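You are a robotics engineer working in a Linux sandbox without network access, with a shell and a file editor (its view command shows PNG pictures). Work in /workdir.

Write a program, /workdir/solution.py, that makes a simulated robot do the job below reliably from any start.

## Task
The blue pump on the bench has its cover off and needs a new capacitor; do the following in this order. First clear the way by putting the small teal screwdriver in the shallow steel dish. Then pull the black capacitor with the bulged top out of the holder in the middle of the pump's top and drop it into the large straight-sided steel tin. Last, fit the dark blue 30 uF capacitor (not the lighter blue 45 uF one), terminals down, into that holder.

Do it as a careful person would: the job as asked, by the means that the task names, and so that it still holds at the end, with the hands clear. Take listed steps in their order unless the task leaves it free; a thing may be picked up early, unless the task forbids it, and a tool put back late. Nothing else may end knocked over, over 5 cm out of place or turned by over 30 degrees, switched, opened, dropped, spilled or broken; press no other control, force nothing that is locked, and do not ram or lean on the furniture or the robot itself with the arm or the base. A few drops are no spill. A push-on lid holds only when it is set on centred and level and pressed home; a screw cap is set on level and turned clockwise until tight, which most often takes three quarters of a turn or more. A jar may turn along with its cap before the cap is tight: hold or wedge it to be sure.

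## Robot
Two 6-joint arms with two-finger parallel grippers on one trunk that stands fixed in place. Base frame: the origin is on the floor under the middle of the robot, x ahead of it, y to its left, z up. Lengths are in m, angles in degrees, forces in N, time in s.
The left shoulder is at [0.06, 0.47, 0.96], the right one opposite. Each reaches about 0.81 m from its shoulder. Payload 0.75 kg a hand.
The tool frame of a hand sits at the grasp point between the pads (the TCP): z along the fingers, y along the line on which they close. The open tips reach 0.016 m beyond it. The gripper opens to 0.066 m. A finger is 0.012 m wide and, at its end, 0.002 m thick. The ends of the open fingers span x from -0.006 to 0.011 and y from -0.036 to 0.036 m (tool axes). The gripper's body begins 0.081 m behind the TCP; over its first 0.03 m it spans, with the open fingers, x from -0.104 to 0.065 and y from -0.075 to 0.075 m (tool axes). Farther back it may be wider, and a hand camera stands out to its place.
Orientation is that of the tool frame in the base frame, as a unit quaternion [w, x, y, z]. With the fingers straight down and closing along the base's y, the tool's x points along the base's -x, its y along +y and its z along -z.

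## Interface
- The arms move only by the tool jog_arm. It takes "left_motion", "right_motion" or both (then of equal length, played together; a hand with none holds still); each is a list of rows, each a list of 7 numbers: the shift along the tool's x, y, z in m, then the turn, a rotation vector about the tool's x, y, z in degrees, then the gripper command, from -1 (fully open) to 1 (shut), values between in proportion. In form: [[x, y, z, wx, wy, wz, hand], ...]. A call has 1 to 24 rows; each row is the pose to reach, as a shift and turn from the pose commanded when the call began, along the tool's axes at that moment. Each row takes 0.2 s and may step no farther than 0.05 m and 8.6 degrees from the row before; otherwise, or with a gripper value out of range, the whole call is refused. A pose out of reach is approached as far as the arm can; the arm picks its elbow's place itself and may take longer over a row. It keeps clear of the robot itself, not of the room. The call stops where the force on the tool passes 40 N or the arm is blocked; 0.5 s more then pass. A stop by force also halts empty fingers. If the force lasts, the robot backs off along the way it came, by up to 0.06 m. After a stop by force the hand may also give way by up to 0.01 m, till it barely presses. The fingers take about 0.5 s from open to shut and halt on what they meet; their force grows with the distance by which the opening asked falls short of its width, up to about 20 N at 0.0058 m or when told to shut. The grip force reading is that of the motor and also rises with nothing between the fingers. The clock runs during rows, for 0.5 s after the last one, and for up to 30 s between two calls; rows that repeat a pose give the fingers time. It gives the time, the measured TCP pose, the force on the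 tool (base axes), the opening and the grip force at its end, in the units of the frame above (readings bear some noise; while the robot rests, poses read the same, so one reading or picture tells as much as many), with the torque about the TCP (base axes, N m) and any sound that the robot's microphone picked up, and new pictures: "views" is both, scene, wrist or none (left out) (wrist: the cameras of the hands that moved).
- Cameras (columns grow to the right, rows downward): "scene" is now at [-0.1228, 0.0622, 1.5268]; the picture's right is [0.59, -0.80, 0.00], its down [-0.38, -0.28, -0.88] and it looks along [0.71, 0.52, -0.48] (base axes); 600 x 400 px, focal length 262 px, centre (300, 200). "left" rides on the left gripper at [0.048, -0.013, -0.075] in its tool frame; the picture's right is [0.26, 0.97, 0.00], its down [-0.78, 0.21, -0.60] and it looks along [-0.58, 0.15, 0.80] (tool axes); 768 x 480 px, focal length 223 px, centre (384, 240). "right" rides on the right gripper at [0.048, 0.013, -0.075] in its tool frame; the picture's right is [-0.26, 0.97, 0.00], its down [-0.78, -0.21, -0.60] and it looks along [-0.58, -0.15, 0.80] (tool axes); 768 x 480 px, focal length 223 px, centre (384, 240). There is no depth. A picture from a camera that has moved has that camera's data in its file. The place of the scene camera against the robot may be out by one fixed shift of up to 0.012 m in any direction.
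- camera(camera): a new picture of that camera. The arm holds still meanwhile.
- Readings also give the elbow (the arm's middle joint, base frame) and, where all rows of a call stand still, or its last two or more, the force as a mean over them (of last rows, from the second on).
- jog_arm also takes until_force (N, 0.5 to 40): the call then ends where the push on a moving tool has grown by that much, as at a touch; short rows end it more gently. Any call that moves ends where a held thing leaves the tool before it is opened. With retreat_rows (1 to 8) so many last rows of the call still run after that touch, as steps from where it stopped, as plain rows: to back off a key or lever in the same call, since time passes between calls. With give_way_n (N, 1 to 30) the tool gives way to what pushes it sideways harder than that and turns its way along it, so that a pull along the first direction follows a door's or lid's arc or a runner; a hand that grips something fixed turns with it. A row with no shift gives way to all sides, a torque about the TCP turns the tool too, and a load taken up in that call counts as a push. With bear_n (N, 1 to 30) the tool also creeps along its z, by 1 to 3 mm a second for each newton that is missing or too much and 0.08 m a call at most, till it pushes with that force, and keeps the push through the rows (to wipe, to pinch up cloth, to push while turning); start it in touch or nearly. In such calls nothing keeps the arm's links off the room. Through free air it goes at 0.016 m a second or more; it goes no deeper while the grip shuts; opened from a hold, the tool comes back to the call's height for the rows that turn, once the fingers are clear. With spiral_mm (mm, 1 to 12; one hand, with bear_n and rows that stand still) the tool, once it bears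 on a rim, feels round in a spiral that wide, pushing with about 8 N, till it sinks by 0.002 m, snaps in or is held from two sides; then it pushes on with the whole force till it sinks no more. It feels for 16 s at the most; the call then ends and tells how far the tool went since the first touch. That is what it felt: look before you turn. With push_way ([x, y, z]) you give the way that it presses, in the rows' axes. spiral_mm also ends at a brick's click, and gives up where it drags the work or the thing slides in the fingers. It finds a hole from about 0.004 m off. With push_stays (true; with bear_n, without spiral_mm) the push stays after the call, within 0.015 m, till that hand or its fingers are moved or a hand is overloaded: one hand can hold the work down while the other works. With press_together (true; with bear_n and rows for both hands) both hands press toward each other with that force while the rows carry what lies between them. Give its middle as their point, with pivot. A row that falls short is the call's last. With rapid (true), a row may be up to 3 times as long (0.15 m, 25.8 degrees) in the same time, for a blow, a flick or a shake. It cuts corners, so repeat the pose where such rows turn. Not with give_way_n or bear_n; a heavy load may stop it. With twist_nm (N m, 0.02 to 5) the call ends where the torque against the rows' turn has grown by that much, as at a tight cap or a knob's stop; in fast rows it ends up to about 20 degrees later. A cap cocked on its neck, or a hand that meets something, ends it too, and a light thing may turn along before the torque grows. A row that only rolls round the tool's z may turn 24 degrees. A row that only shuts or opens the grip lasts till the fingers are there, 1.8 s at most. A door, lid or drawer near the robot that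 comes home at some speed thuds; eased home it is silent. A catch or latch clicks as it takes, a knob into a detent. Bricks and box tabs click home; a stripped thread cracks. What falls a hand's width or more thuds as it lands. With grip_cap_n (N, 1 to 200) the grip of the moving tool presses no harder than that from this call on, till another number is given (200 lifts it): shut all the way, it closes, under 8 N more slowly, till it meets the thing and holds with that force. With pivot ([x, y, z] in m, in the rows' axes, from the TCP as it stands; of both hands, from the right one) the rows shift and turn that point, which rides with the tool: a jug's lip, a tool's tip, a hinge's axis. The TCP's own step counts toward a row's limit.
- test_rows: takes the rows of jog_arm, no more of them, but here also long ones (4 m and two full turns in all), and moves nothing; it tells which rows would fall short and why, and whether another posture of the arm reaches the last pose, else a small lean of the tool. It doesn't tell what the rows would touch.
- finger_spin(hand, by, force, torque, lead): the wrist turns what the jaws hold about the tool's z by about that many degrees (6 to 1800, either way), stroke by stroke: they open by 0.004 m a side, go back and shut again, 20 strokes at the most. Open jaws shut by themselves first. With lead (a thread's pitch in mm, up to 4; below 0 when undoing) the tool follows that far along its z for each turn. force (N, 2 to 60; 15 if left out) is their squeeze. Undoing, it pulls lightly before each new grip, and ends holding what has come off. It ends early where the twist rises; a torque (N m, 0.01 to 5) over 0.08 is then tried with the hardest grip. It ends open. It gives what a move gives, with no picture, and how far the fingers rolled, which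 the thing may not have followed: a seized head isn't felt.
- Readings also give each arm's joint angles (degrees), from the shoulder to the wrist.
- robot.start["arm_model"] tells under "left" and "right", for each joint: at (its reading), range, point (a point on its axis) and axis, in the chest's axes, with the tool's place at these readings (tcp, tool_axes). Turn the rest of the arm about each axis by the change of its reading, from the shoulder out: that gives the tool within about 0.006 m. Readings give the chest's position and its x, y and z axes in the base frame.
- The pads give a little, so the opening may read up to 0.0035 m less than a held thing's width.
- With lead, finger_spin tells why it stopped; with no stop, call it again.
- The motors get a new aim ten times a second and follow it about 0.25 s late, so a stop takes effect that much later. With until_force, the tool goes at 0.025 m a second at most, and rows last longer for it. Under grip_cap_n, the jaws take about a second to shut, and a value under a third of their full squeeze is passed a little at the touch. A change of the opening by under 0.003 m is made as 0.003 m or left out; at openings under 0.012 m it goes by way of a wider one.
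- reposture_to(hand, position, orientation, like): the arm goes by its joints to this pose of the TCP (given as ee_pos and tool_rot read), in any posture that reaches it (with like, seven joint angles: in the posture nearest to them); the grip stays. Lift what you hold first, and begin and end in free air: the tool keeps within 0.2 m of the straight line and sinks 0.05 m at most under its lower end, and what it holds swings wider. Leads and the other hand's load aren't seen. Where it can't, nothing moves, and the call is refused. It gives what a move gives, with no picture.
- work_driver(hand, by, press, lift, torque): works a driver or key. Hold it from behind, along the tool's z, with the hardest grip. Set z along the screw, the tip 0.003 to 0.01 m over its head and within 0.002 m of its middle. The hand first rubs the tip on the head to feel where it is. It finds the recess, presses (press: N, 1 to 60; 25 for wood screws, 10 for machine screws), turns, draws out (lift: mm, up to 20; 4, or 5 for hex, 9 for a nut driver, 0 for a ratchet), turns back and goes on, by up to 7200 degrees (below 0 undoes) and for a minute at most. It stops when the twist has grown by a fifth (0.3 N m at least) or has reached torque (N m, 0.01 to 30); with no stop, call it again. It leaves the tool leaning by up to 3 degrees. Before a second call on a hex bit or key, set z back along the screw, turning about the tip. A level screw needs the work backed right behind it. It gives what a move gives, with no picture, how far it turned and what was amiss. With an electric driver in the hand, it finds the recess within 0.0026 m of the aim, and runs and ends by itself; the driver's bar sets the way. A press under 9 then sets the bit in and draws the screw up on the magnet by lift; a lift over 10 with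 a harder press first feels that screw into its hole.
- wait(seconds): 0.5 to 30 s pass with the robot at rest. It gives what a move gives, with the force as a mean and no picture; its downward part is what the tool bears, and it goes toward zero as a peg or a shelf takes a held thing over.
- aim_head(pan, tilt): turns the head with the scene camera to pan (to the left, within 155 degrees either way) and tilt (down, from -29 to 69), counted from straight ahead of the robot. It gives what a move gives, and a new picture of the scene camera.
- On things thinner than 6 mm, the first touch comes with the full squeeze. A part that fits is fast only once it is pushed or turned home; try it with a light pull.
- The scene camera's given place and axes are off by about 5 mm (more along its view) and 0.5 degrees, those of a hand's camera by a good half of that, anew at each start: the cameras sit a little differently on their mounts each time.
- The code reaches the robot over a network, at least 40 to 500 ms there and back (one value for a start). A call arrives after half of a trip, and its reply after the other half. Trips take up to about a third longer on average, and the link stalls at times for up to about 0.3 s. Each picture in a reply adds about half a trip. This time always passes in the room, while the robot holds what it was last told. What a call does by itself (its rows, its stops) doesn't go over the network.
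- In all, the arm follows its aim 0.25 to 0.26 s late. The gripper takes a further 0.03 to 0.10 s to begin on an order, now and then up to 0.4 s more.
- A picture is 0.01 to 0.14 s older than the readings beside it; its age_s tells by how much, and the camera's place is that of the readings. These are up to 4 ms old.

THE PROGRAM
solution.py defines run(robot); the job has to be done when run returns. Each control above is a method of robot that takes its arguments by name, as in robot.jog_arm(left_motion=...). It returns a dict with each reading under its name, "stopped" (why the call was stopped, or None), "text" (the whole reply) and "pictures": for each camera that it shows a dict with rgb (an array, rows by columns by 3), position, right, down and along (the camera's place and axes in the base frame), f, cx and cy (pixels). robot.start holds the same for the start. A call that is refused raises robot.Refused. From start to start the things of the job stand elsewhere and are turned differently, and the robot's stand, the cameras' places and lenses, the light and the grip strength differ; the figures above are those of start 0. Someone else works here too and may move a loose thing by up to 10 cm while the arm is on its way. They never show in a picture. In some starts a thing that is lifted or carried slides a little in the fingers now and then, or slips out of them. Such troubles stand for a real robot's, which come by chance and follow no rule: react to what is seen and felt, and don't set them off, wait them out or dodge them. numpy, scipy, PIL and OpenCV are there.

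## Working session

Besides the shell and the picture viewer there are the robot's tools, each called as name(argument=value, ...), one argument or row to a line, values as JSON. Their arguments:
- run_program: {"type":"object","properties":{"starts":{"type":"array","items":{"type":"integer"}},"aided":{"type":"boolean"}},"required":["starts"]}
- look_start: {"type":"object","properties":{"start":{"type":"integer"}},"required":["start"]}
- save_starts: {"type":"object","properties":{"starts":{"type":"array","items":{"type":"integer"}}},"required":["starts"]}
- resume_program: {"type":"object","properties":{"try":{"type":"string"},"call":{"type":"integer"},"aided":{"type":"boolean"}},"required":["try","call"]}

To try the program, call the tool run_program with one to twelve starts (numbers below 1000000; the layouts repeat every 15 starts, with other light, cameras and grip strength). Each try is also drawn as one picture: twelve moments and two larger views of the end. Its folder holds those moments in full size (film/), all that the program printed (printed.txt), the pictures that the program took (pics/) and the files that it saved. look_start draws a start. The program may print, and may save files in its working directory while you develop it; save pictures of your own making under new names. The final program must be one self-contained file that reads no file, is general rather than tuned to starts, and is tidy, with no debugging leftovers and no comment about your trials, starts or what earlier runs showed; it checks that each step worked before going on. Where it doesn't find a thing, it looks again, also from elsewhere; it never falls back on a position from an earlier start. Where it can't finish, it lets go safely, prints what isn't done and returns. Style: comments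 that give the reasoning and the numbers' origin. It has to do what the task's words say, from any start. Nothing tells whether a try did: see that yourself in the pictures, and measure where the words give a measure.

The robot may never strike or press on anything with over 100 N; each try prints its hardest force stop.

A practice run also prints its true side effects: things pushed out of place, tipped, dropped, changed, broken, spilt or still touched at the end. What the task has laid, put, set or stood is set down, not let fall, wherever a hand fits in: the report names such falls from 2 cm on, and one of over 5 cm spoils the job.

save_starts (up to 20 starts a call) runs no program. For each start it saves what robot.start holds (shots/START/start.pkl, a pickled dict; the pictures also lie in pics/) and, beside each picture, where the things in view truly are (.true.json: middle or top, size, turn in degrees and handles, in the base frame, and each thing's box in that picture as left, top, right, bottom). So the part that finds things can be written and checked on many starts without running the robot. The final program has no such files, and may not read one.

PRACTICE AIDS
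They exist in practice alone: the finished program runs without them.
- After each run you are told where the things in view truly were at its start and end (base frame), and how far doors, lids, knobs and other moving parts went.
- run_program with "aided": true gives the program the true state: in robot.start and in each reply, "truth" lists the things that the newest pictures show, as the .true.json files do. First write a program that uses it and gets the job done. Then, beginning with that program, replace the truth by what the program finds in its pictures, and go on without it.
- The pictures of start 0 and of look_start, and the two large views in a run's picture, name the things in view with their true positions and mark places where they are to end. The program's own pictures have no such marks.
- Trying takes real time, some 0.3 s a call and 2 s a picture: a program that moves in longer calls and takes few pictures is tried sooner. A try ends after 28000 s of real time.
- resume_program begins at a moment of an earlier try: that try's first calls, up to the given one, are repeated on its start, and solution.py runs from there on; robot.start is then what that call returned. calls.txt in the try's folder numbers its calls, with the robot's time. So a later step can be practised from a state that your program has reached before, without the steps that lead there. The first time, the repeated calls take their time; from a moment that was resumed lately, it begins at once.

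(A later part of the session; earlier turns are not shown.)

```bash
cd /workdir && cat parts/50_find.py
```

```text
# ---------------------------------------------------------------- finding round things

@dataclass(frozen=True)
class Ring:
    """A circle on a thing, `rise` above its top face, and what marks it in a picture."""
    radius: float
    rise: float
    image: str
    contrast: float
    line: bool = False


# Contrasts are about half of what these edges show in a dim, hazy picture.
DECK_RINGS = (Ring(DECK_R, 0.0, "red", 0.04), Ring(FLANGE_R, 0.0, "blue", 0.04),
              Ring(RING_R, 0.001, "light", 0.2, line=True))
DISH_RINGS = (Ring(DISH_R - 0.002, 0.0, "light", 0.06, line=True), Ring(DISH_R - 0.0015, 0.0, "blue", 0.015),
              Ring(DISH_FLOOR_R, -0.036, "light", 0.1))
TIN_RINGS = (Ring(TIN_R - 0.001, 0.0, "light", 0.1, line=True),)
# From afar the tin's thin rim is faint, and the dark wall inside it has to help.
FAR_TIN_RINGS = (Ring(TIN_R - 0.001, 0.0, "light", 0.05, line=True), Ring(TIN_R - 0.005, 0.0, "dark", 0.2))


def level_grid(around, half, cell):
    t = np.arange(-half, half + cell / 2, cell)
    return around + np.stack([*np.meshgrid(t, t, indexing="ij"), np.zeros((len(t), len(t)))], -1)


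def ring_votes(view, ring, grid, cell, margin):
    """For each inner cell of a level grid: the share of the ring round it that is marked in
    the picture, and the share that is in sight."""
    flat = view.sample(getattr(view, ring.image), grid + ring.rise * UP) / ring.contrast
    seen = view.shows(grid + ring.rise * UP)
    count = len(grid) - 2 * margin
    votes, sight = np.zeros((2, count, count))

    def shifted(image, way, extra):
        i, j = np.rint(way[:2] * (ring.radius / cell + extra)).astype(int) + margin
        return image[i:i + count, j:j + count]

    ways = level(np.arange(48) * 2 * np.pi / 48)
    for way in ways:
        inner, on, outer = (shifted(flat, way, extra) for extra in (-2, 0, 2))
        signal = on - np.maximum(inner, outer) if ring.line else inner - outer
        votes += np.clip(signal, -0.5, 1) * shifted(seen, way, 0)
        sight += shifted(seen, way, 0)
    return votes / len(ways), sight / len(ways)


def find_rings(view, rings, around, half, lifts=(0.0,), allowed=None):
    """The best place for an upright round thing within `half` of `around`, at any of the given
    changes of height. Its fit is the vote, less for a thing that is partly hidden."""
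    cell = max(np.linalg.norm(around - view.eye) / view.f, 0.0015)
    margin = int(max(ring.radius for ring in rings) / cell) + 4
    grid = level_grid(around, half + margin * cell, cell)
    inner = grid[margin:-margin, margin:-margin]
    free = True if allowed is None else allowed(inner)
    best = Pose(around, UP, 0.0)
    for lift in lifts:
        votes, sight = np.mean([ring_votes(view, ring, grid + lift * UP, cell, margin) for ring in rings], 0)
        score = votes / np.sqrt(np.maximum(sight, 0.3)) * free
        peak = np.unravel_index(score.argmax(), score.shape)
        if score[peak] > best.fit:
            best = Pose(inner[peak] + lift * UP, UP, score[peak])
    return best


def snap_rings(view, rings, guesses, sway):
    """The best fit of a round thing from any of the guesses."""
    def edges(at, axis):
        return [Edge(*circle(at + ring.rise * axis, axis, ring.radius), at + ring.rise * axis,
                     getattr(view, ring.image), ring.contrast, ring.line) for ring in rings]
    return max((snap(view, pose, edges, (8, 6, 4, 3, 2), sway) for pose in guesses), key=lambda pose: pose.fit)


def find_pump(view, allowed):
    """The pump from afar: where a column of its size is steel blue, and the air round it is not."""
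    r, g, b = view.rgb.transpose(2, 0, 1)
    steel = (view.blue > np.median(view.blue) + 0.08) & (b - g < 0.62 * (b - r)) & (b - r < 0.55 * b)
    steel = cv2.blur(steel.astype(np.float32), (3, 3))
    grid = level_grid(np.zeros(3), 1.3, 0.01)
    side = unit(np.cross(grid - view.eye, UP))

    def share(offsets, heights):
        return np.mean([view.sample(steel, grid + x * side + z * UP) for x in offsets for z in heights], 0)

    body = np.linspace(BENCH, DECK - 0.05, 10)
    score = (share(np.linspace(-0.06, 0.06, 5), body) - 0.6 * share((-0.11, 0.11), body)
             - 0.4 * share((-0.04, 0, 0.04), (BENCH - 0.13, BENCH - 0.1, DECK, DECK + 0.03)))
    peak = np.unravel_index((score * allowed(grid)).argmax(), score.shape)
    return Pose(at_height(grid[peak], DECK), UP, score[peak])


def pump_yaw(view, deck):
    """The way that the pump is turned, by the red lead on its deck; None if that is hidden."""
    r, g, b = view.rgb.transpose(2, 0, 1)
    points = deck + 0.004 * UP + level(np.arange(360) * DEG) * np.linspace(0.031, 0.043, 5)[:, None, None]
    redness, seen = view.sample((r - g) / (r + g + b + 30), points), view.shows(points)
    if seen.mean() < 0.5:
        return None
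    lead = uniform_filter1d(((redness - np.median(redness[seen])) * seen).mean(0), 5, mode="wrap")
    return lead.argmax() * DEG - LEAD_AT if lead.max() > 0.035 else None


def bare(view, spot):
    """Whether the bench round a spot has the warm tone of the wood near by, as far as it shows."""
    points = level_grid(spot, 0.15, 0.005).reshape(-1, 3)
    points = points[view.shows(points)]
    tone = view.sample(view.red, points)
    odd = np.abs(tone - np.percentile(tone, 65))[apart(points, spot) < 0.045] > 0.06
    return odd.sum() <= 0.2 * len(odd)


# ---------------------------------------------------------------- finding the loose things

def navy(view):
    """(blue - green) / (blue - red) is 0.70 to 0.85 on the 30 uF sleeve and 0.5 to 0.65 on the 45 uF one."""
    r, g, b = view.rgb.transpose(2, 0, 1)
    return (b - g > 0.66 * (b - r)) & (b - g > 0.22 * b + 6)


def teal(view):
    """The same ratio is 0.2 to 0.35 on the screwdriver's handle, and 0.5 on the pump's paint."""
    r, g, b = view.rgb.transpose(2, 0, 1)
    return (b - g < 0.42 * (b - r)) & (view.teal > 0.055) & (b > 0.9 * g)


def black(view):
    return view.slate > 0.6


@dataclass(eq=False)
class Vessel:
    """`at` is the middle of its rim; `doubts` are places where a close look did not find it."""
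    name: str
    rings: tuple
    far_rings: tuple
    radius: float
    top: float
    floor: float
    at: np.ndarray = None
    doubts: list = field(default_factory=list)


@dataclass(eq=False)
class Thing:
    """A loose thing. Its body is a cylinder; its pose is that cylinder's middle, with the axis toward
    a capacitor's top or the screwdriver's blade. `profile` lists radii and heights of its coloured
    part. It is best gripped with the fingers dipping by `pitch`; `last` is where it left them."""
    name: str
    radius: float
    half: float
    profile: tuple
    colour: callable
    image: str
    contrast: float
    pitch: float
    vessel: Vessel = None
    blade: float = 0.0
    pose: Pose = None
    last: np.ndarray = None
    doubts: list = field(default_factory=list)

    def opening(self, tight=False):
        """Some 10 mm to spare on each side, or 4 mm where it is tight."""
        return 2 * self.radius + (0.008 if tight else 0.018 if self.blade else 0.021)

    def spheres(self, at, axis):
        end = (self.half - self.radius) * axis
        body = beads(at - end, at + end, self.radius, 5)
        if not self.blade:
            return body
        return np.vstack([body, beads(at + end, at + (self.half + self.blade) * axis, 0.0025, 8)[2:]])

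    def height(self, axis):
        """How far its middle is above its lowest point."""
        rise = axis[..., 2]
        return np.maximum(self.half * np.abs(rise) + self.radius * np.sqrt(np.maximum(1 - rise ** 2, 0)),
                          -(self.half + self.blade) * rise)

    def resting(self, spot, axis):
        """Its pose when it rests on the level of `spot`, with its middle right above that."""
        return Pose(spot + self.height(axis) * UP, axis)


def outline(view, thing, at, axis):
    """Points and tangents, evenly spread on the silhouette of a thing's coloured part."""
    points = np.vstack([circle(at + height * axis, axis, radius, 60)[0] for radius, height in thing.profile])
    pixels = np.clip(view.project(points), -2000, 2000).astype(np.float32)
    corners = cv2.convexHull(pixels, returnPoints=False).ravel()
    after = np.roll(corners, -1)
    lengths = np.linalg.norm(pixels[after] - pixels[corners], axis=1) + 1e-3
    index, share = np.divmod(np.interp(np.arange(0.5, 90) / 90 * lengths.sum(), np.r_[0, lengths.cumsum()],
                                       np.arange(len(corners) + 1)), 1)
    start, end = points[corners[index.astype(int)]], points[after[index.astype(int)]]
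    return start + share[:, None] * (end - start), end - start


def hull_of(thing, pose, floor, spare=0.001):
    """Points that enclose a thing down to `floor`."""
    profile = [*thing.profile, (0.002, thing.half + thing.blade)]
    points = np.vstack([circle(pose.at + height * pose.axis, pose.axis, radius + spare)[0] for radius, height in profile])
    return np.maximum(points, [-np.inf, -np.inf, floor])


def overlap(view, thing, pose, mask):
    """Intersection over union of a mask and a thing's silhouette, where they are in sight."""
    shape = view.mask(view.project(outline(view, thing, pose.at, pose.axis)[0]))
    return (shape & mask & view.clear).sum() / max(((shape | mask) & view.clear).sum(), 0.6 * shape.sum(), 1)


def patches(view, thing, around):
    """Masks of the patches of a thing's colour that are large enough to be it, with print and
    glare filled in. As a patch may run into a fainter neighbour, its stronger part is offered too."""
    scale = view.f / np.linalg.norm(around - view.eye)
    gap, least = int(0.12 * thing.radius * scale) * 2 + 1, max(0.2 * (thing.radius * scale) ** 2 * np.pi, 5)

    def parts(mask):
        mask = cv2.morphologyEx(mask & view.clear, cv2.MORPH_CLOSE, np.ones((gap, gap), np.uint8))
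        count, labels, stats, _ = cv2.connectedComponentsWithStats(mask)
        return [labels == k for k in range(1, count) if stats[k, 4] >= least]

    strength, whole = getattr(view, thing.image), parts(thing.colour(view))
    cores = [core for part in whole for core in parts(part & (strength > np.percentile(strength[part], (10, 90)).mean()))]
    return [view.mask(view.pixels[part]) for part in whole + cores]


def find_thing(view, thing, around, half):
    """Poses, best first, in which the thing would look like a patch within `half` of `around`
    if it stood or lay on that level. Which end of a lying thing is which is left open."""
    def match(mask, middle, axis):
        height = around[2] + thing.height(axis)
        # The near end looms larger, so the silhouette's middle is not the thing's.
        shape = cv2.moments(view.project(outline(view, thing, view.on_level(middle, height), axis)[0]).astype(np.float32))
        at = view.on_level(2 * middle - np.array([shape["m10"], shape["m01"]]) / (shape["m00"] + 1e-9), height)
        return Pose(at, axis, overlap(view, thing, Pose(at, axis), mask))

    found = []
    for mask in patches(view, thing, around):
        middle = view.pixels[mask > 0].mean(0)
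        if apart(view.on_level(middle, around[2] + thing.radius), around) < half:
            heading = max(np.arange(6) * 30 * DEG, key=lambda heading: match(mask, middle, level(heading)).fit)
            found.append(max((match(mask, middle, axis) for axis in level(heading + np.arange(-16, 17, 4) * DEG)),
                             key=lambda pose: pose.fit))
            found += [] if thing.blade else [match(mask, middle, UP)]
    return sorted(found, key=lambda pose: -pose.fit)


def stands_out(view, thing, at, axis):
    """How much more of the black capacitor's tone there is just inside its outline than just outside."""
    def mean(offsets, least):
        points = at + np.array(offsets)
        seen = view.shows(points)
        return (view.sample(view.slate, points) * seen).sum(0) / np.maximum(seen.sum(0), least * len(offsets))

    sight = unit(at - view.eye)
    side = unit(np.cross(axis, sight))
    fore, side = np.cross(sight, side), thing.radius * side
    end = thing.half * axis + thing.radius * np.abs(sight @ axis)[..., None] * fore
    along = np.linspace(-0.85, 0.85, 5) * thing.half
    inside = [t * axis + s * side for t in along for s in (-0.8, 0, 0.8)] + [way * (end - 0.006 * fore) for way in (1, -1)]
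    outside = [t * axis + s * side for t in along for s in (-1.25, 1.25)]
    outside += [way * (end + 0.007 * fore) + s * side for way in (1, -1) for s in (-0.5, 0.5)]
    return mean(inside, 0.75) - mean(outside, 0.1)


def find_black(view, thing, around, half):
    """As find_thing, for the black capacitor. Print and gloss break its patch up, and steel runs
    into it, so every place and heading is tried."""
    grid = level_grid(around, half, 0.004).reshape(-1, 3)
    grid = grid[(view.sample(view.slate * view.clear, grid + 0.03 * UP) > 0.5) & (apart(grid, view.eye) < 0.35)]
    found = []
    for axes in (UP[None], level(np.arange(18) * 10 * DEG)):
        scores = np.array([stands_out(view, thing, grid + thing.height(axis) * UP, axis) for axis in axes])
        while scores.max(initial=0) > 0.3:
            k, cell = np.unravel_index(scores.argmax(), scores.shape)
            found.append(Pose(grid[cell] + thing.height(axes[k]) * UP, axes[k], scores[k, cell]))
            scores[:, apart(grid, grid[cell]) < 0.04] = 0
    return found


def snap_thing(view, thing, guesses, sway, floor=0.0):
    """The best fit of a capacitor's outline from any of the guesses. Below `floor` it is hidden."""
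    def edges(at, axis):
        points, tangents = outline(view, thing, at, axis)
        shown = points[:, 2] > floor
        return [Edge(points[shown], tangents[shown], at, getattr(view, thing.image), thing.contrast)]
    return max((snap(view, pose, edges, (10, 6, 3, 2), sway) for pose in guesses), key=lambda pose: pose.fit)


def fit_capacitor(view, thing, guesses):
    """Good fits near the guesses; as a neighbour may have spoilt those, each is also tried 1 cm
    to all sides. The 45 uF one has much the same outline and is navy in its shade, but a quarter
    or more of it is a greener blue that the 30 uF one never shows."""
    poses = [snap_thing(view, thing, [Pose(guess.at + shift, guess.axis)], 2 * DEG)
             for guess in guesses for shift in level_grid(np.zeros(3), 0.01, 0.01).reshape(-1, 3)]
    r, g, b = view.rgb.transpose(2, 0, 1)
    colour, azure = thing.colour(view), g - r > 0.29 * b

    def sound(pose):
        points = outline(view, thing, pose.at, pose.axis)[0]
        shape = view.mask(view.project(points)) & view.clear > 0
        return view.shows(points).mean() > 0.6 and azure[shape].mean() < 0.12 < colour[shape].mean()
    return [pose for pose in poses if pose.fit > 0.6 and sound(pose)]


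def fit_held(view, thing, guesses):
    """The 30 uF capacitor in the hand. Seen from its top, its print and its bevel can catch the
    outline, which then leaves blue outside. So the free end is also tried swung by 8 degrees to all
    sides, and each hundredth more of blue inside counts like six hundredths more of the edges met.
    Along its axis all of these look alike, so they have to be plainly better."""
    def inside(pose):
        return view.behind(hull_of(thing, pose, 0.0, 0.0)) & view.clear

    def merit(pose):
        return pose.fit + 6 * (blue * inside(pose)).sum() / area

    best = snap_thing(view, thing, guesses, 2 * DEG)
    best = top_way(view, best, best.axis)
    blue = cv2.morphologyEx(np.clip(view.navy / 0.03 - 2, -1, 1), cv2.MORPH_CLOSE, np.ones((7, 7)))
    area = max(inside(best).sum(), 1)
    for _ in range(3 * ((view.eye - best.at) @ best.axis > thing.half)):
        held = (view.arm.p - best.at) @ best.axis
        swung = max((snap_thing(view, thing, [Pose(best.at - held * way, unit(best.axis + way))], 2 * DEG)
                     for way in circle(0, best.axis, 0.14, 6)[0]), key=merit)
        if merit(swung) < merit(best) + 0.04:
            break
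        best = swung
    return best


def fit_black(view, thing, guesses):
    """Fits near the guesses, with either end as the top; edges and tone count alike. Where it
    rests, its shadow is as dark as itself, so the edges are taken from both as well."""
    sooty = replace(thing, image="soot", contrast=0.3)
    poses = [snap_thing(view, sooty, [Pose(guess.at, way * guess.axis)], 2 * DEG)
             for guess in guesses for way in (1, -1)[:1 + guess.lies]]
    return [Pose(pose.at, pose.axis, (pose.fit + stands_out(view, thing, pose.at, pose.axis)) / 2) for pose in poses]


def top_way(view, pose, likely):
    """The 30 uF capacitor's pose with the axis turned to its top. That face is blue, with a tone of
    0.24 or more. The other has rings of brass, and as the outline may have left it out, they are
    sought up to 9 mm beyond. Where neither shows plainly, from the side or for glare, the axis
    takes the `likely` way."""
    (_, low), _, (_, high) = SLEEVE
    middle = pose.at + (low + high) / 2 * pose.axis
    near = pose.axis * np.sign((view.eye - middle) @ pose.axis)
    face = middle + (high - low) / 2 * near
    rings = np.vstack([circle(face + out * near, near, radius, 24)[0]
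                       for out, radius in product((-0.003, 0.003, 0.009), (0.002, 0.009, 0.011))])
    if view.shows(rings).mean() > 0.7 and unit(view.eye - face) @ near > 0.35:
        r, g, b = (view.sample(view.rgb[..., k], rings[view.shows(rings)]) for k in range(3))
        brass, blue = np.array([np.minimum(r, 1.3 * g) - b, b - r]) / (r + g + b + 30)
        likely = -near if np.mean(brass > 0.12) > 0.1 else near if np.median(blue) > 0.2 else likely
    axis = near if near @ likely > 0 else -near
    return Pose(middle - (low + high) / 2 * axis, axis, pose.fit)


def blade_way(view, pose):
    """The axis of a lying screwdriver, turned to the blade: on that side the handle has its waist,
    and so about 40 % less of its colour."""
    along, beside = np.linspace(0.008, 0.02, 9)[:, None, None], np.linspace(-0.008, 0.008, 17)[:, None]

    def colour(way):
        return np.maximum(view.sample(view.teal, pose.at + along * way + beside * np.cross(UP, way)), 0).sum()
    return min(pose.axis, -pose.axis, key=colour)
```

```bash
cd /workdir && cat parts/60_moves.py; sed -n 1,300p parts/70_job.py
```

```text
# ---------------------------------------------------------------- choosing how to hold

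YAWS = np.arange(-180, 180, 6) * DEG
TILTS = (-20, -10, 0, 10, 20)
# An empty hand stops to look at these distances from where it is going. A load would hide that
# place from there, so a full hand first looks from a little ABOVE where it is to sink.
FAR, NEAR, ABOVE = 0.10, 0.045, 0.025


@dataclass(eq=False)
class Grip:
    """How a thing sits in a hand: its middle and its axis in tool axes. For a `tight` grip the
    fingers come in with only 4 mm to spare on each side. `width` is what they read once shut on it."""
    arm: Arm
    at: np.ndarray
    axis: np.ndarray
    tight: bool = False
    cost: float = 0.0
    width: float = 0.0

    def __post_init__(self):
        # The hand's pitch, and the small roll, at which the thing is upright.
        self.pitch = np.arctan2(-self.axis[2], self.axis[0])
        self.roll = tilt_to(unit(self.axis * [1, 0, 1]), self.axis)

    def tcp(self, pose, R):
        """Where a hand with the axes R takes a thing. If it is askew, the pads are still centred on it."""
        return pose.at - R @ self.at - (self.at @ self.axis) * (pose.axis - R @ self.axis)


def grips_for(thing, arm):
    """The ways to take a thing. A capacitor is held 71 mm from its foot, which keeps the fingers
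    over the pump's studs, and far enough out for the camera to see that foot; one that has fallen
    over may be held at its other end too. The thin handle is held by the very tips, as they meet
    what it lies on; where its middle is hemmed in, its ends or the shaft will do."""
    grips = []
    for pitch, tight in product(np.arange(-180, 180, 4) * DEG, (False, True)):
        axis = np.array([np.cos(pitch), 0, -np.sin(pitch)])
        if thing.blade:
            holds = [(0.0, 0, 0.0127), (0.017, 1, 0.012), (-0.014, 1.2, 0.012)]
            # Wide fingers could take in a stud along with the shaft. Those that lean over the
            # handle have to take the shaft farther out.
            holds += [(0.034 + 0.018 * max(axis[2], 0), 2, 0.005)] * bool(tight and axis[2] < 0.7)
        else:
            top = 0.02 if thing.vessel and thing.pose.lies else 0.071 - thing.half
            holds = [(top, 0, 0.0385)] + [(-0.02, 0, 0.0385)] * thing.pose.fallen
        pads = [0.002, 0, 0.012 if thing.blade else 0.009 if tight else 0.003]
        grips += [Grip(arm, pads - hold * axis, axis, tight, cost + 1.2 * tight, width) for hold, cost, width in holds]
    return grips


@dataclass(eq=False)
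class Site:
    """A place where a thing is taken or put. Each row of `ways` is a yaw of the hand, a lean of
    the thing from upright, a bank of the hand to its side, a height to let go from and a cost;
    `lift` is how far the thing has to rise straight up to come free. Beyond the `steepest` pitch
    the camera would not see the work. The goal of a step is `final`, and takes the screwdriver
    by its whole length. `found` is the pose of a thing that is to be taken. If that would roll
    aside, the fingers may wedge in by as much as it will `give`."""
    spot: np.ndarray
    ways: np.ndarray
    lift: float = 0.03
    steepest: float = 122 * DEG
    final: bool = False
    found: Pose = None
    give: float = 0.0

    def tcp(self, thing, grip, R):
        if self.found:
            return grip.tcp(self.found, R)
        axis = R @ grip.axis
        at = self.spot + thing.height(axis)[..., None] * UP
        return at - R @ grip.at - self.final * thing.blade / 2 * axis * [1, 1, 0]


def upright(leans=(0,), drops=(0.0,)):
    return np.array([(yaw, lean * DEG, 0, drop, abs(np.sin(lean * DEG)) + 20 * drop)
                     for yaw in YAWS for lean in leans for drop in drops])


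def lying(headings, twists=(0,), tilts=(0,), banks=(0,), ease=30):
    """The fingers may close `twists` off square and `banks` off level, and the thing be `tilts` off
    level. A twist of `ease` costs 1."""
    return np.array([(heading + (twist + 90 - 90 * way) * DEG, (90 * way + tilt) * DEG, bank * DEG, 0,
                      (twist / ease) ** 2 + (tilt / 20) ** 2 + (bank / 30) ** 2)
                     for heading in headings for way in (1, -1) for twist in twists for tilt in tilts for bank in banks])


def stand_off(R, distance):
    """From a hand's goal to where it waits: back along the fingers, and somewhat higher."""
    return distance * (0.35 * UP - R[..., 2])


class Move:
    """The cheapest way for a hand with a grip to be at a site: far from the joints' limits, at a
    good pitch, and if `near` is given, close to that posture. The hand does not lean far beyond
    the site, where the bench is not known to be free. Testing for room takes long, so `cost` is
    only a lower bound until `fit` has been called."""

    def __init__(self, thing, grip, site, near=None):
        arm = grip.arm
        self.grip, self.site, self.cost, self.R, self.drop = grip, site, np.inf, None, 0.0
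        yaw, lean = site.ways.T[:2]
        pitch = (grip.pitch + lean) % (2 * np.pi)
        fingers = level(yaw) * np.cos(pitch)[:, None]
        beyond = np.maximum(-fingers @ level(bearing(site.spot - arm.shoulder)), 0)
        possible = (pitch > 14 * DEG) & (pitch < site.steepest) & (beyond < 0.55)
        possible &= apart(site.spot - arm.wrist * fingers, arm.shoulder) < 0.64
        if not possible.any():
            return
        (yaw, _, bank, drop, cost), pitch = site.ways[possible].T, pitch[possible]
        R = about_z(yaw) @ about(bank, 1, 2) @ aim(0.0, pitch) @ grip.roll
        p = site.tcp(thing, grip, R)
        low, high = p + drop[:, None] * UP, p + site.lift * UP
        q = arm.postures(np.array([low, high, low + stand_off(R, NEAR), high + ABOVE * UP, low + stand_off(R, FAR)]), R)
        cost = cost + 6 * beyond[possible] + np.minimum(3 * (pitch - thing.pitch) ** 2, 1.2) + grip.cost / 2
        cost += arm.strain(q).max(0) + 0.1 * q[0, :, 3] ** 2
        if site.found and not thing.blade:
            # Fingertips that bear on the bench would not shut well.
            tips = list(product((-0.006, 0.011), np.array([-0.5, 0.5]) * (thing.opening(grip.tight) + 0.006), [0.016]))
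            cost += (np.maximum(site.spot[2] + 0.003 - p[:, 2] - (R[:, 2] @ np.transpose(tips)).min(1), 0) / 0.004) ** 2
        if near is not None:
            cost += 0.4 * np.linalg.norm((q[0] - near) * SWEEP, axis=1)
        cost[~(np.abs(q - q[0]).max((0, 2)) < 80 * DEG)] = np.inf
        self.cost = cost.min()
        self.options = [(cost[k], q[:, k], R[k], drop[k]) for k in np.argsort(cost)[:60] if np.isfinite(cost[k])]

    def fit(self, room, shape, others=None):
        """Add the cost of coming close to anything. The hand is known best near its tips, where it
        is measured against the work. They may touch what the thing rests on, so they count as 1 cm
        higher. As they shut, they must not take in any of the `others`, such as a stud."""
        def clearances(q, room=room, shape=shape):
            body = arm.body(q, shape)
            body[:, :len(shape), 2] += 0.01 * (shape[:, 2] > 0)
            return room.clearances(body)

        if np.isinf(self.cost) or self.R is not None:
            return
        arm, self.cost = self.grip.arm, np.inf
        wanted = np.r_[np.minimum(0.012 + 0.2 * np.linalg.norm(shape[:, :3], axis=1), 0.04), np.full(8, 0.04)]
        wanted = wanted + np.array([[0, 0, 0.005, 0.01, 0.01]]).T
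        least = 0.002 - self.site.give * np.r_[shape[:, 2] > -0.03, np.zeros(8)]
        lowest = np.array([option[1][0] for option in self.options])
        fits = (clearances(lowest) > least).all(1)
        if others:
            fits &= clearances(lowest, others, arm.fingers(self.grip.width)).min(1) > -0.001
        for (cost, q, R, drop), free in zip(self.options, fits):
            if cost < self.cost and free:
                gaps = clearances(q)
                cost += 3 * np.maximum(1 - gaps / wanted, 0).max() ** 2
                if (gaps > least).all() and cost < self.cost:
                    self.cost, self.R, self.drop = cost, R, drop


# ---------------------------------------------------------------- knowing what is where

# To a hand that is 6 degrees off, things may seem this much too high or too low.
LIFTS = np.arange(-0.03, 0.031, 0.0075).reshape(3, 3)


class Scene:
    """All that is known of the bench, and how pictures keep it up to date. What has no known
    place, or has lost it, is None."""

    def __init__(self, robot):
        self.robot = robot
        self.arms = [Arm(robot, "left"), Arm(robot, "right")]
        self.dish = Vessel("dish", DISH_RINGS, DISH_RINGS, DISH_R, DISH_TOP, DISH_FLOOR)
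        self.tin = Vessel("tin", TIN_RINGS, FAR_TIN_RINGS, TIN_R, TIN_TOP, TIN_FLOOR)
        self.driver = Thing("screwdriver", 0.0068, 0.0245, HANDLE, teal, "teal", 0.06, 55 * DEG, self.dish, blade=0.040)
        self.old = Thing("bulged capacitor", 0.020, 0.0405, BULGED, black, "dark", 0.2, 35 * DEG, self.tin)
        self.new = Thing("30 uF capacitor", 0.020, 0.0412, SLEEVE, navy, "navy", 0.08, 26 * DEG)
        self.vessels, self.things = (self.dish, self.tin), (self.driver, self.old, self.new)
        self.deck = self.yaw = None
        self.held = self.grip = None

    def note(self, *a):
        pass

    def room(self, without=None):
        """The bench is taken to be free for 0.27 m beside the pump and the vessels, and for
        0.07 m behind the job's things."""
        posts = pump_posts(self.deck, self.yaw or 0.0) + [post(arm.shoulder, 0.08, 1.0) for arm in self.arms]
        back, side = level(self.yaw or 0.0), level((self.yaw or 0.0) + np.pi / 2)
        large, front = [self.deck], self.deck @ back - 0.17
        for vessel in self.vessels:
            if vessel.at is not None:
                posts += [post(vessel.at, vessel.radius, vessel.top, hollow=True),
                          post(vessel.at, vessel.radius, vessel.floor - 0.004)]
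                large.append(vessel.at)
                front = min(front, vessel.at @ back - vessel.radius)
        for thing in self.things:
            if thing.pose and thing not in (self.held, without):
                posts += [post(s, s[3], s[2] + s[3] + 0.009 * (thing is self.old) * thing.pose.axis[2])
                          for s in thing.spheres(thing.pose.at, thing.pose.axis)]
        small = [thing.pose.at for thing in self.things if thing.pose]
        return Room(np.array(posts), back, side, min(large @ side) - 0.27, max(large @ side) + 0.27,
                    front, max((large + small + [self.deck + 0.05 * back]) @ back) + 0.07)

    def shape(self, arm):
        if self.held and self.grip.arm is arm:
            return np.vstack([arm.hand(arm.width), self.held.spheres(self.grip.at, self.grip.axis)])
        return arm.hand(max(arm.width, arm.opening))

    def vessel_under(self, at):
        return next((v for v in self.vessels if v.at is not None and apart(at, v.at) < v.radius - 0.01), None)

    def level_under(self, at):
        vessel = self.vessel_under(at)
        return vessel.floor if vessel else DECK if apart(at, self.deck) < FLANGE_R + 0.015 else BENCH

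    def on_pump(self, thing):
        return thing is not self.held and thing.pose is not None and thing.pose.at[2] > PIPE_TOP

    def in_holder(self, thing):
        return self.on_pump(thing) and thing.pose.axis[2] > 0.9 and apart(thing.pose.at, self.deck) < 0.008

    def is_home(self, thing):
        if thing.vessel:
            return self.vessel_under(thing.pose.at) is thing.vessel
        return self.in_holder(thing) and thing.pose.at[2] - thing.half < DECK - HOLDER_DEPTH + 0.005

    def reachable(self, at):
        return (np.minimum(*(apart(at, arm.shoulder) for arm in self.arms)) < 0.82) & (at[..., 0] > 0) & ~over_table(at)

    def plausible(self, item, at):
        """A place is ruled out once two close looks have found nothing there."""
        return self.reachable(at) & (sum(apart(at, doubt) < 0.05 for doubt in item.doubts) < 2)

    # -- pictures

    def head_view(self, pan, tilt):
        reply = self.robot.aim_head(pan=float(np.clip(pan / DEG, -150, 150)), tilt=float(min(tilt / DEG, 68)))
        blockers = []
        for arm in self.arms:
            elbow = arm.frames(arm.q)[0]
            blockers += [arm.body(arm.q, self.shape(arm)) + [0, 0, 0, 0.014], beads(arm.shoulder, elbow, 0.045, 8),
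                         beads(elbow, elbow, 0.08, 1),
                         beads(arm.shoulder, arm.shoulder - 0.1 * UP, 0.1, 2)]
        return View(reply["pictures"]["scene"], np.vstack(blockers))

    def hand_view(self, arm):
        """A picture of a hand's camera. A load is measured in it, and then left out of it."""
        view = View(self.robot.camera(camera=arm.side)["pictures"][arm.side], arm.blockers(), arm)
        if self.held and self.grip.arm is arm:
            self.see_load(view)
        return view

    def learn(self, view, pose, height, noise):
        """A thing at a known height tells how the hand is off. Returns its place as seen with
        that correction."""
        arm, pixel = view.arm, view.project(pose.at)
        arm.calibrate((pose.at - arm.p) @ arm.R, pose.axis @ arm.R, height, noise)
        view.ride(arm.p, arm.R)
        return view.on_level(pixel, height)

    def load(self):
        arm = self.grip.arm
        return Pose(arm.p + arm.R @ self.grip.at, arm.R @ self.grip.axis)

    def see_load(self, view):
        """A capacitor may have slid down or swung in the fingers; it stays nearly square to them."""
        thing, arm, pose = self.held, view.arm, self.load()
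        if arm.shut:
            raise Trouble(f"the {thing.name} has slipped out")
        floor = DECK if apart(pose.at, self.deck) < 0.01 else 0
        if not thing.blade:
            square = arm.R @ unit(self.grip.axis * [1, 0, 1])
            guesses = [pose] * (thing is self.new) + [Pose(pose.at - slide * UP, square) for slide in (0, 0.012, 0.025)]
            seen = (fit_held(view, thing, guesses) if thing is self.new and pose.at[2] - thing.half > floor - 0.003
                    else snap_thing(view, thing, guesses, 2 * DEG, floor))
            self.note("load", seen.fit, (seen.at - arm.p) @ arm.R, seen.axis @ arm.R)
            if seen.fit > 0.45:
                pose, self.grip = seen, Grip(arm, (seen.at - arm.p) @ arm.R, seen.axis @ arm.R)
        view.cover(hull_of(thing, pose, floor))

    def see_deck(self, view):
        """Where a load hides the far half of the rings, their tilt is better known than seen."""
        sway, tilt_noise = (0.5 * DEG, 3 * DEG) if self.held and self.held.radius > 0.01 else (2 * DEG, 0.5 * DEG)
        for half in (0.03, 0.13):
            guesses = [find_rings(view, DECK_RINGS, self.deck, half, lifts) for lifts in LIFTS]
            deck, clear = snap_rings(view, DECK_RINGS, [Pose(self.deck, UP), *guesses], sway), view.clear
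            for thing in filter(self.on_pump, self.things):
                view.cover(hull_of(thing, thing.pose, DECK) + deck.at - self.deck)
            deck, view.clear = snap_rings(view, DECK_RINGS, [deck], sway), clear
            self.note("deck", deck.fit, deck.at, deck.axis, view.arm.offsets / DEG)
            if deck.fit > 0.55:
                break
        else:
            raise Trouble("the pump's top is not seen")
        shift = self.learn(view, deck, DECK, (0.002, 0.0002, tilt_noise)) - self.deck
        for thing in filter(self.on_pump, self.things):
            thing.pose = Pose(thing.pose.at + shift, thing.pose.axis)
        self.deck = self.deck + shift

    def vote_vessel(self, view, vessel, rings, around, half, lifts):
        others = [v.at for v in self.vessels if v is not vessel and v.at is not None] + [self.deck]
        return find_rings(view, rings, at_height(around, vessel.top), half, lifts,
                          lambda at: self.plausible(vessel, at) & np.all([apart(at, o) > 0.11 for o in others], 0))

    def spot_vessel(self, view, vessel):
        """It is first sought where it was, as the fingers may half hide it. It may have been
        moved by 0.1 m. True fits meet 0.6 or more of the rings, false ones under 0.3."""
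        for half in (0.04, 0.13):
            rough = self.vote_vessel(view, vessel, vessel.rings, vessel.at, half, LIFTS.ravel()[1:-1])
            fine = snap_rings(view, vessel.rings, [Pose(vessel.at, UP), rough], 1 * DEG)
            self.note(vessel.name, rough.fit, fine.fit, fine.at)
            if fine.fit > 0.5:
                vessel.at, vessel.doubts = self.learn(view, fine, vessel.top, (9, 0.004, 4 * DEG)), []
                return True
        return False

    def see_vessel(self, view, vessel):
        if not self.spot_vessel(view, vessel):
            vessel.doubts.append(vessel.at)
            vessel.at = None
            raise Trouble(f"the {vessel.name} is not where it was")

    def spot_in_holder(self, view, thing):
        guesses = [thing.resting(self.deck - depth * UP, UP) for depth in (HOLDER_DEPTH, 0.025, 0.005)]
        pose = snap_thing(view, thing, guesses, 2 * DEG, DECK + 0.003)
        self.note("holder", thing.name, pose.fit, pose.at - self.deck, pose.axis)
        depth = DECK + thing.half - pose.at[2]
        if pose.fit > 0.45 and apart(pose.at, self.deck) < 0.012 and 0 < depth < HOLDER_DEPTH + 0.008:
            axis = UP * np.sign(top_way(view, pose, UP).axis[2]) if thing is self.new else UP
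            return Pose(self.deck + (thing.half - min(depth, HOLDER_DEPTH)) * UP, axis)
        return None

    def spot_in_vessel(self, view, thing):
        """There it may lean any way and be half hidden, so it is only asked that a seventh of its
        side's worth of its colour shows in the vessel's mouth, seen from 35 degrees above or more."""
        vessel = thing.vessel
        if (vessel.at is None or not 0.7 * apart(view.eye, vessel.at) < view.eye[2] - vessel.top < 0.25
                or view.shows(circle(vessel.at, UP, vessel.radius)[0]).mean() < 0.4 or not self.spot_vessel(view, vessel)):
            return None
        floor = at_height(vessel.at, vessel.floor)
        mouth = view.mask(view.project(circle(vessel.at, UP, vessel.radius - 0.008)[0]))
        side = 4 * thing.radius * thing.half * (view.f / np.linalg.norm(floor + thing.radius * UP - view.eye)) ** 2
        share = (thing.colour(view) & mouth & view.clear).sum() / side
        self.note("in vessel", thing.name, share)
        return thing.resting(floor, level(self.yaw) if thing.blade else UP) if share > 1 / 7 else None

    def spot_resting(self, view, thing, around, half, levels):
        """The best pose of a thing that stands or lies near `around` on one of the levels."""
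        def likely(pose):
            # The grey one among the spares, which stand 0.18 m farther back than the pump, passes for black.
            spare = thing is self.old and (pose.at - self.deck) @ room.back > 0.14
            resting = abs(pose.at[2] - thing.height(pose.axis) - self.level_under(pose.at)) < 0.03
            return resting and not spare and self.plausible(thing, pose.at) and (not view.arm or room.on_bench(pose.at))

        room = self.room()
        find, fit = (find_black, fit_black) if thing is self.old else (find_thing, fit_capacitor)
        poses = [pose for z in levels for pose in find(view, thing, at_height(around, z), half)
                 if self.level_under(pose.at) == z and likely(pose)]
        poses = sorted(poses, key=lambda pose: 0.4 * apart(pose.at, around) - pose.fit)[:4]
        self.note(thing.name, poses)
        if not view.arm:
            # From as far as the head, standing and lying look alike.
            return next((pose for pose in poses if not pose.lies and pose.fit > 0.4), None)
        if not thing.blade:
            poses = list(filter(likely, fit(view, thing, poses + [thing.pose] * bool(thing.pose))))
        pose = max(poses, key=lambda pose: pose.fit, default=None)
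        self.note(thing.name, len(poses), pose)
        # The black one mirrors what is round it, and so stands out less, least of all from steel.
        if pose is None or pose.fit < (0.6 if thing is not self.old else 0.42 if self.vessel_under(pose.at) else 0.55):
            return None
        if thing.blade:
            return Pose(pose.at, blade_way(view, pose))
        before = thing.pose.axis + 0.5 * UP if thing.pose else UP
        if thing is self.new:
            pose = top_way(view, pose, before)
        elif pose.lies and pose.axis @ before < 0:
            # It does not matter which end of the old one is which, as long as that stays the same.
            pose.axis = -pose.axis
        axis = unit(pose.axis * ([1, 1, 0] if pose.lies else UP))
        # A first sighting is not sure enough to correct the hand by.
        noise = (9, 0.002, 9 if pose.fallen else 1.5 * DEG) if thing.pose and pose.fit > 0.7 else (9, 9, 9)
        return Pose(self.learn(view, pose, self.level_under(pose.at) + thing.height(axis), noise), axis)

    def spot(self, view, thing, around, half, with_pump):
        """Where a hand's picture shows a thing; None if it does not."""
        if with_pump:
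            top = copy(view)
            if thing is self.old:
                # The flange is as black as it is.
                flange = [circle(self.deck - depth * UP, UP, FLANGE_R + 0.003)[0] for depth in (0, 0.012)]
                top.cover(np.vstack(flange), circle(self.deck, UP, DECK_R - 0.002)[0])
            pose = (not thing.blade and self.spot_in_holder(view, thing)) or self.spot_resting(top, thing, around, half, [DECK])
            if pose:
                return pose
        view = copy(view)
        for *at, radius, top, foot, _ in pump_posts(self.deck, self.yaw or 0.0):
            view.cover(np.vstack([circle(at_height(at, z), UP, radius + 0.003)[0] for z in (max(foot, BENCH + 0.08), top)]))
        return (thing.vessel and self.spot_in_vessel(view, thing)
                or self.spot_resting(view, thing, around, half, [DISH_FLOOR, TIN_FLOOR, BENCH]))

    def see_thing(self, arm, thing, half):
        """A close look at a thing, and at what it is on or in."""
        view, with_pump, vessel = self.hand_view(arm), self.on_pump(thing), self.vessel_under(thing.pose.at)
        if with_pump:
            self.see_deck(view)
        elif vessel:
            self.see_vessel(view, vessel)
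        pose = self.spot(view, thing, thing.pose.at, half, with_pump)
        if pose is None:
            self.doubt(thing)
            raise Trouble(f"the {thing.name} is not where it was")
        thing.pose = pose

    def doubt(self, thing):
        thing.doubts.append(thing.pose.at)
        thing.pose = None


# ---------------------------------------------------------------- the job

# Putting a thing down to take it anew costs as much as two joints at their limits.
RELAY = 2.5


class Job(Scene):
    def __init__(self, robot):
        super().__init__(robot)
        self.taken = []
        # After each trouble the choice among good ways gets more varied, so as not to repeat it.
        self.variety, self.random = 0.0, np.random.default_rng(0)

    # -- getting about

    def travel(self, arm, p, R):
        q = arm.solve(p, R)
        if q is None:
            raise Trouble("a pose is out of reach")
        for other in self.arms:
            if other is not arm:
                self.park(other)
        self.go(arm, q)

    def go(self, arm, goal):
        """The arm halts at each corner of its way, or it would cut them."""
        self.arm = arm
        for q in route(arm, goal, self.room(), self.shape(arm), self.held and self.grip.arm is arm):
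            arm.follow([q])

    def park(self, arm):
        if not arm.at_rest():
            self.go(arm, arm.rest())

    # -- searching

    def look_at(self, target, distance, turn_by):
```

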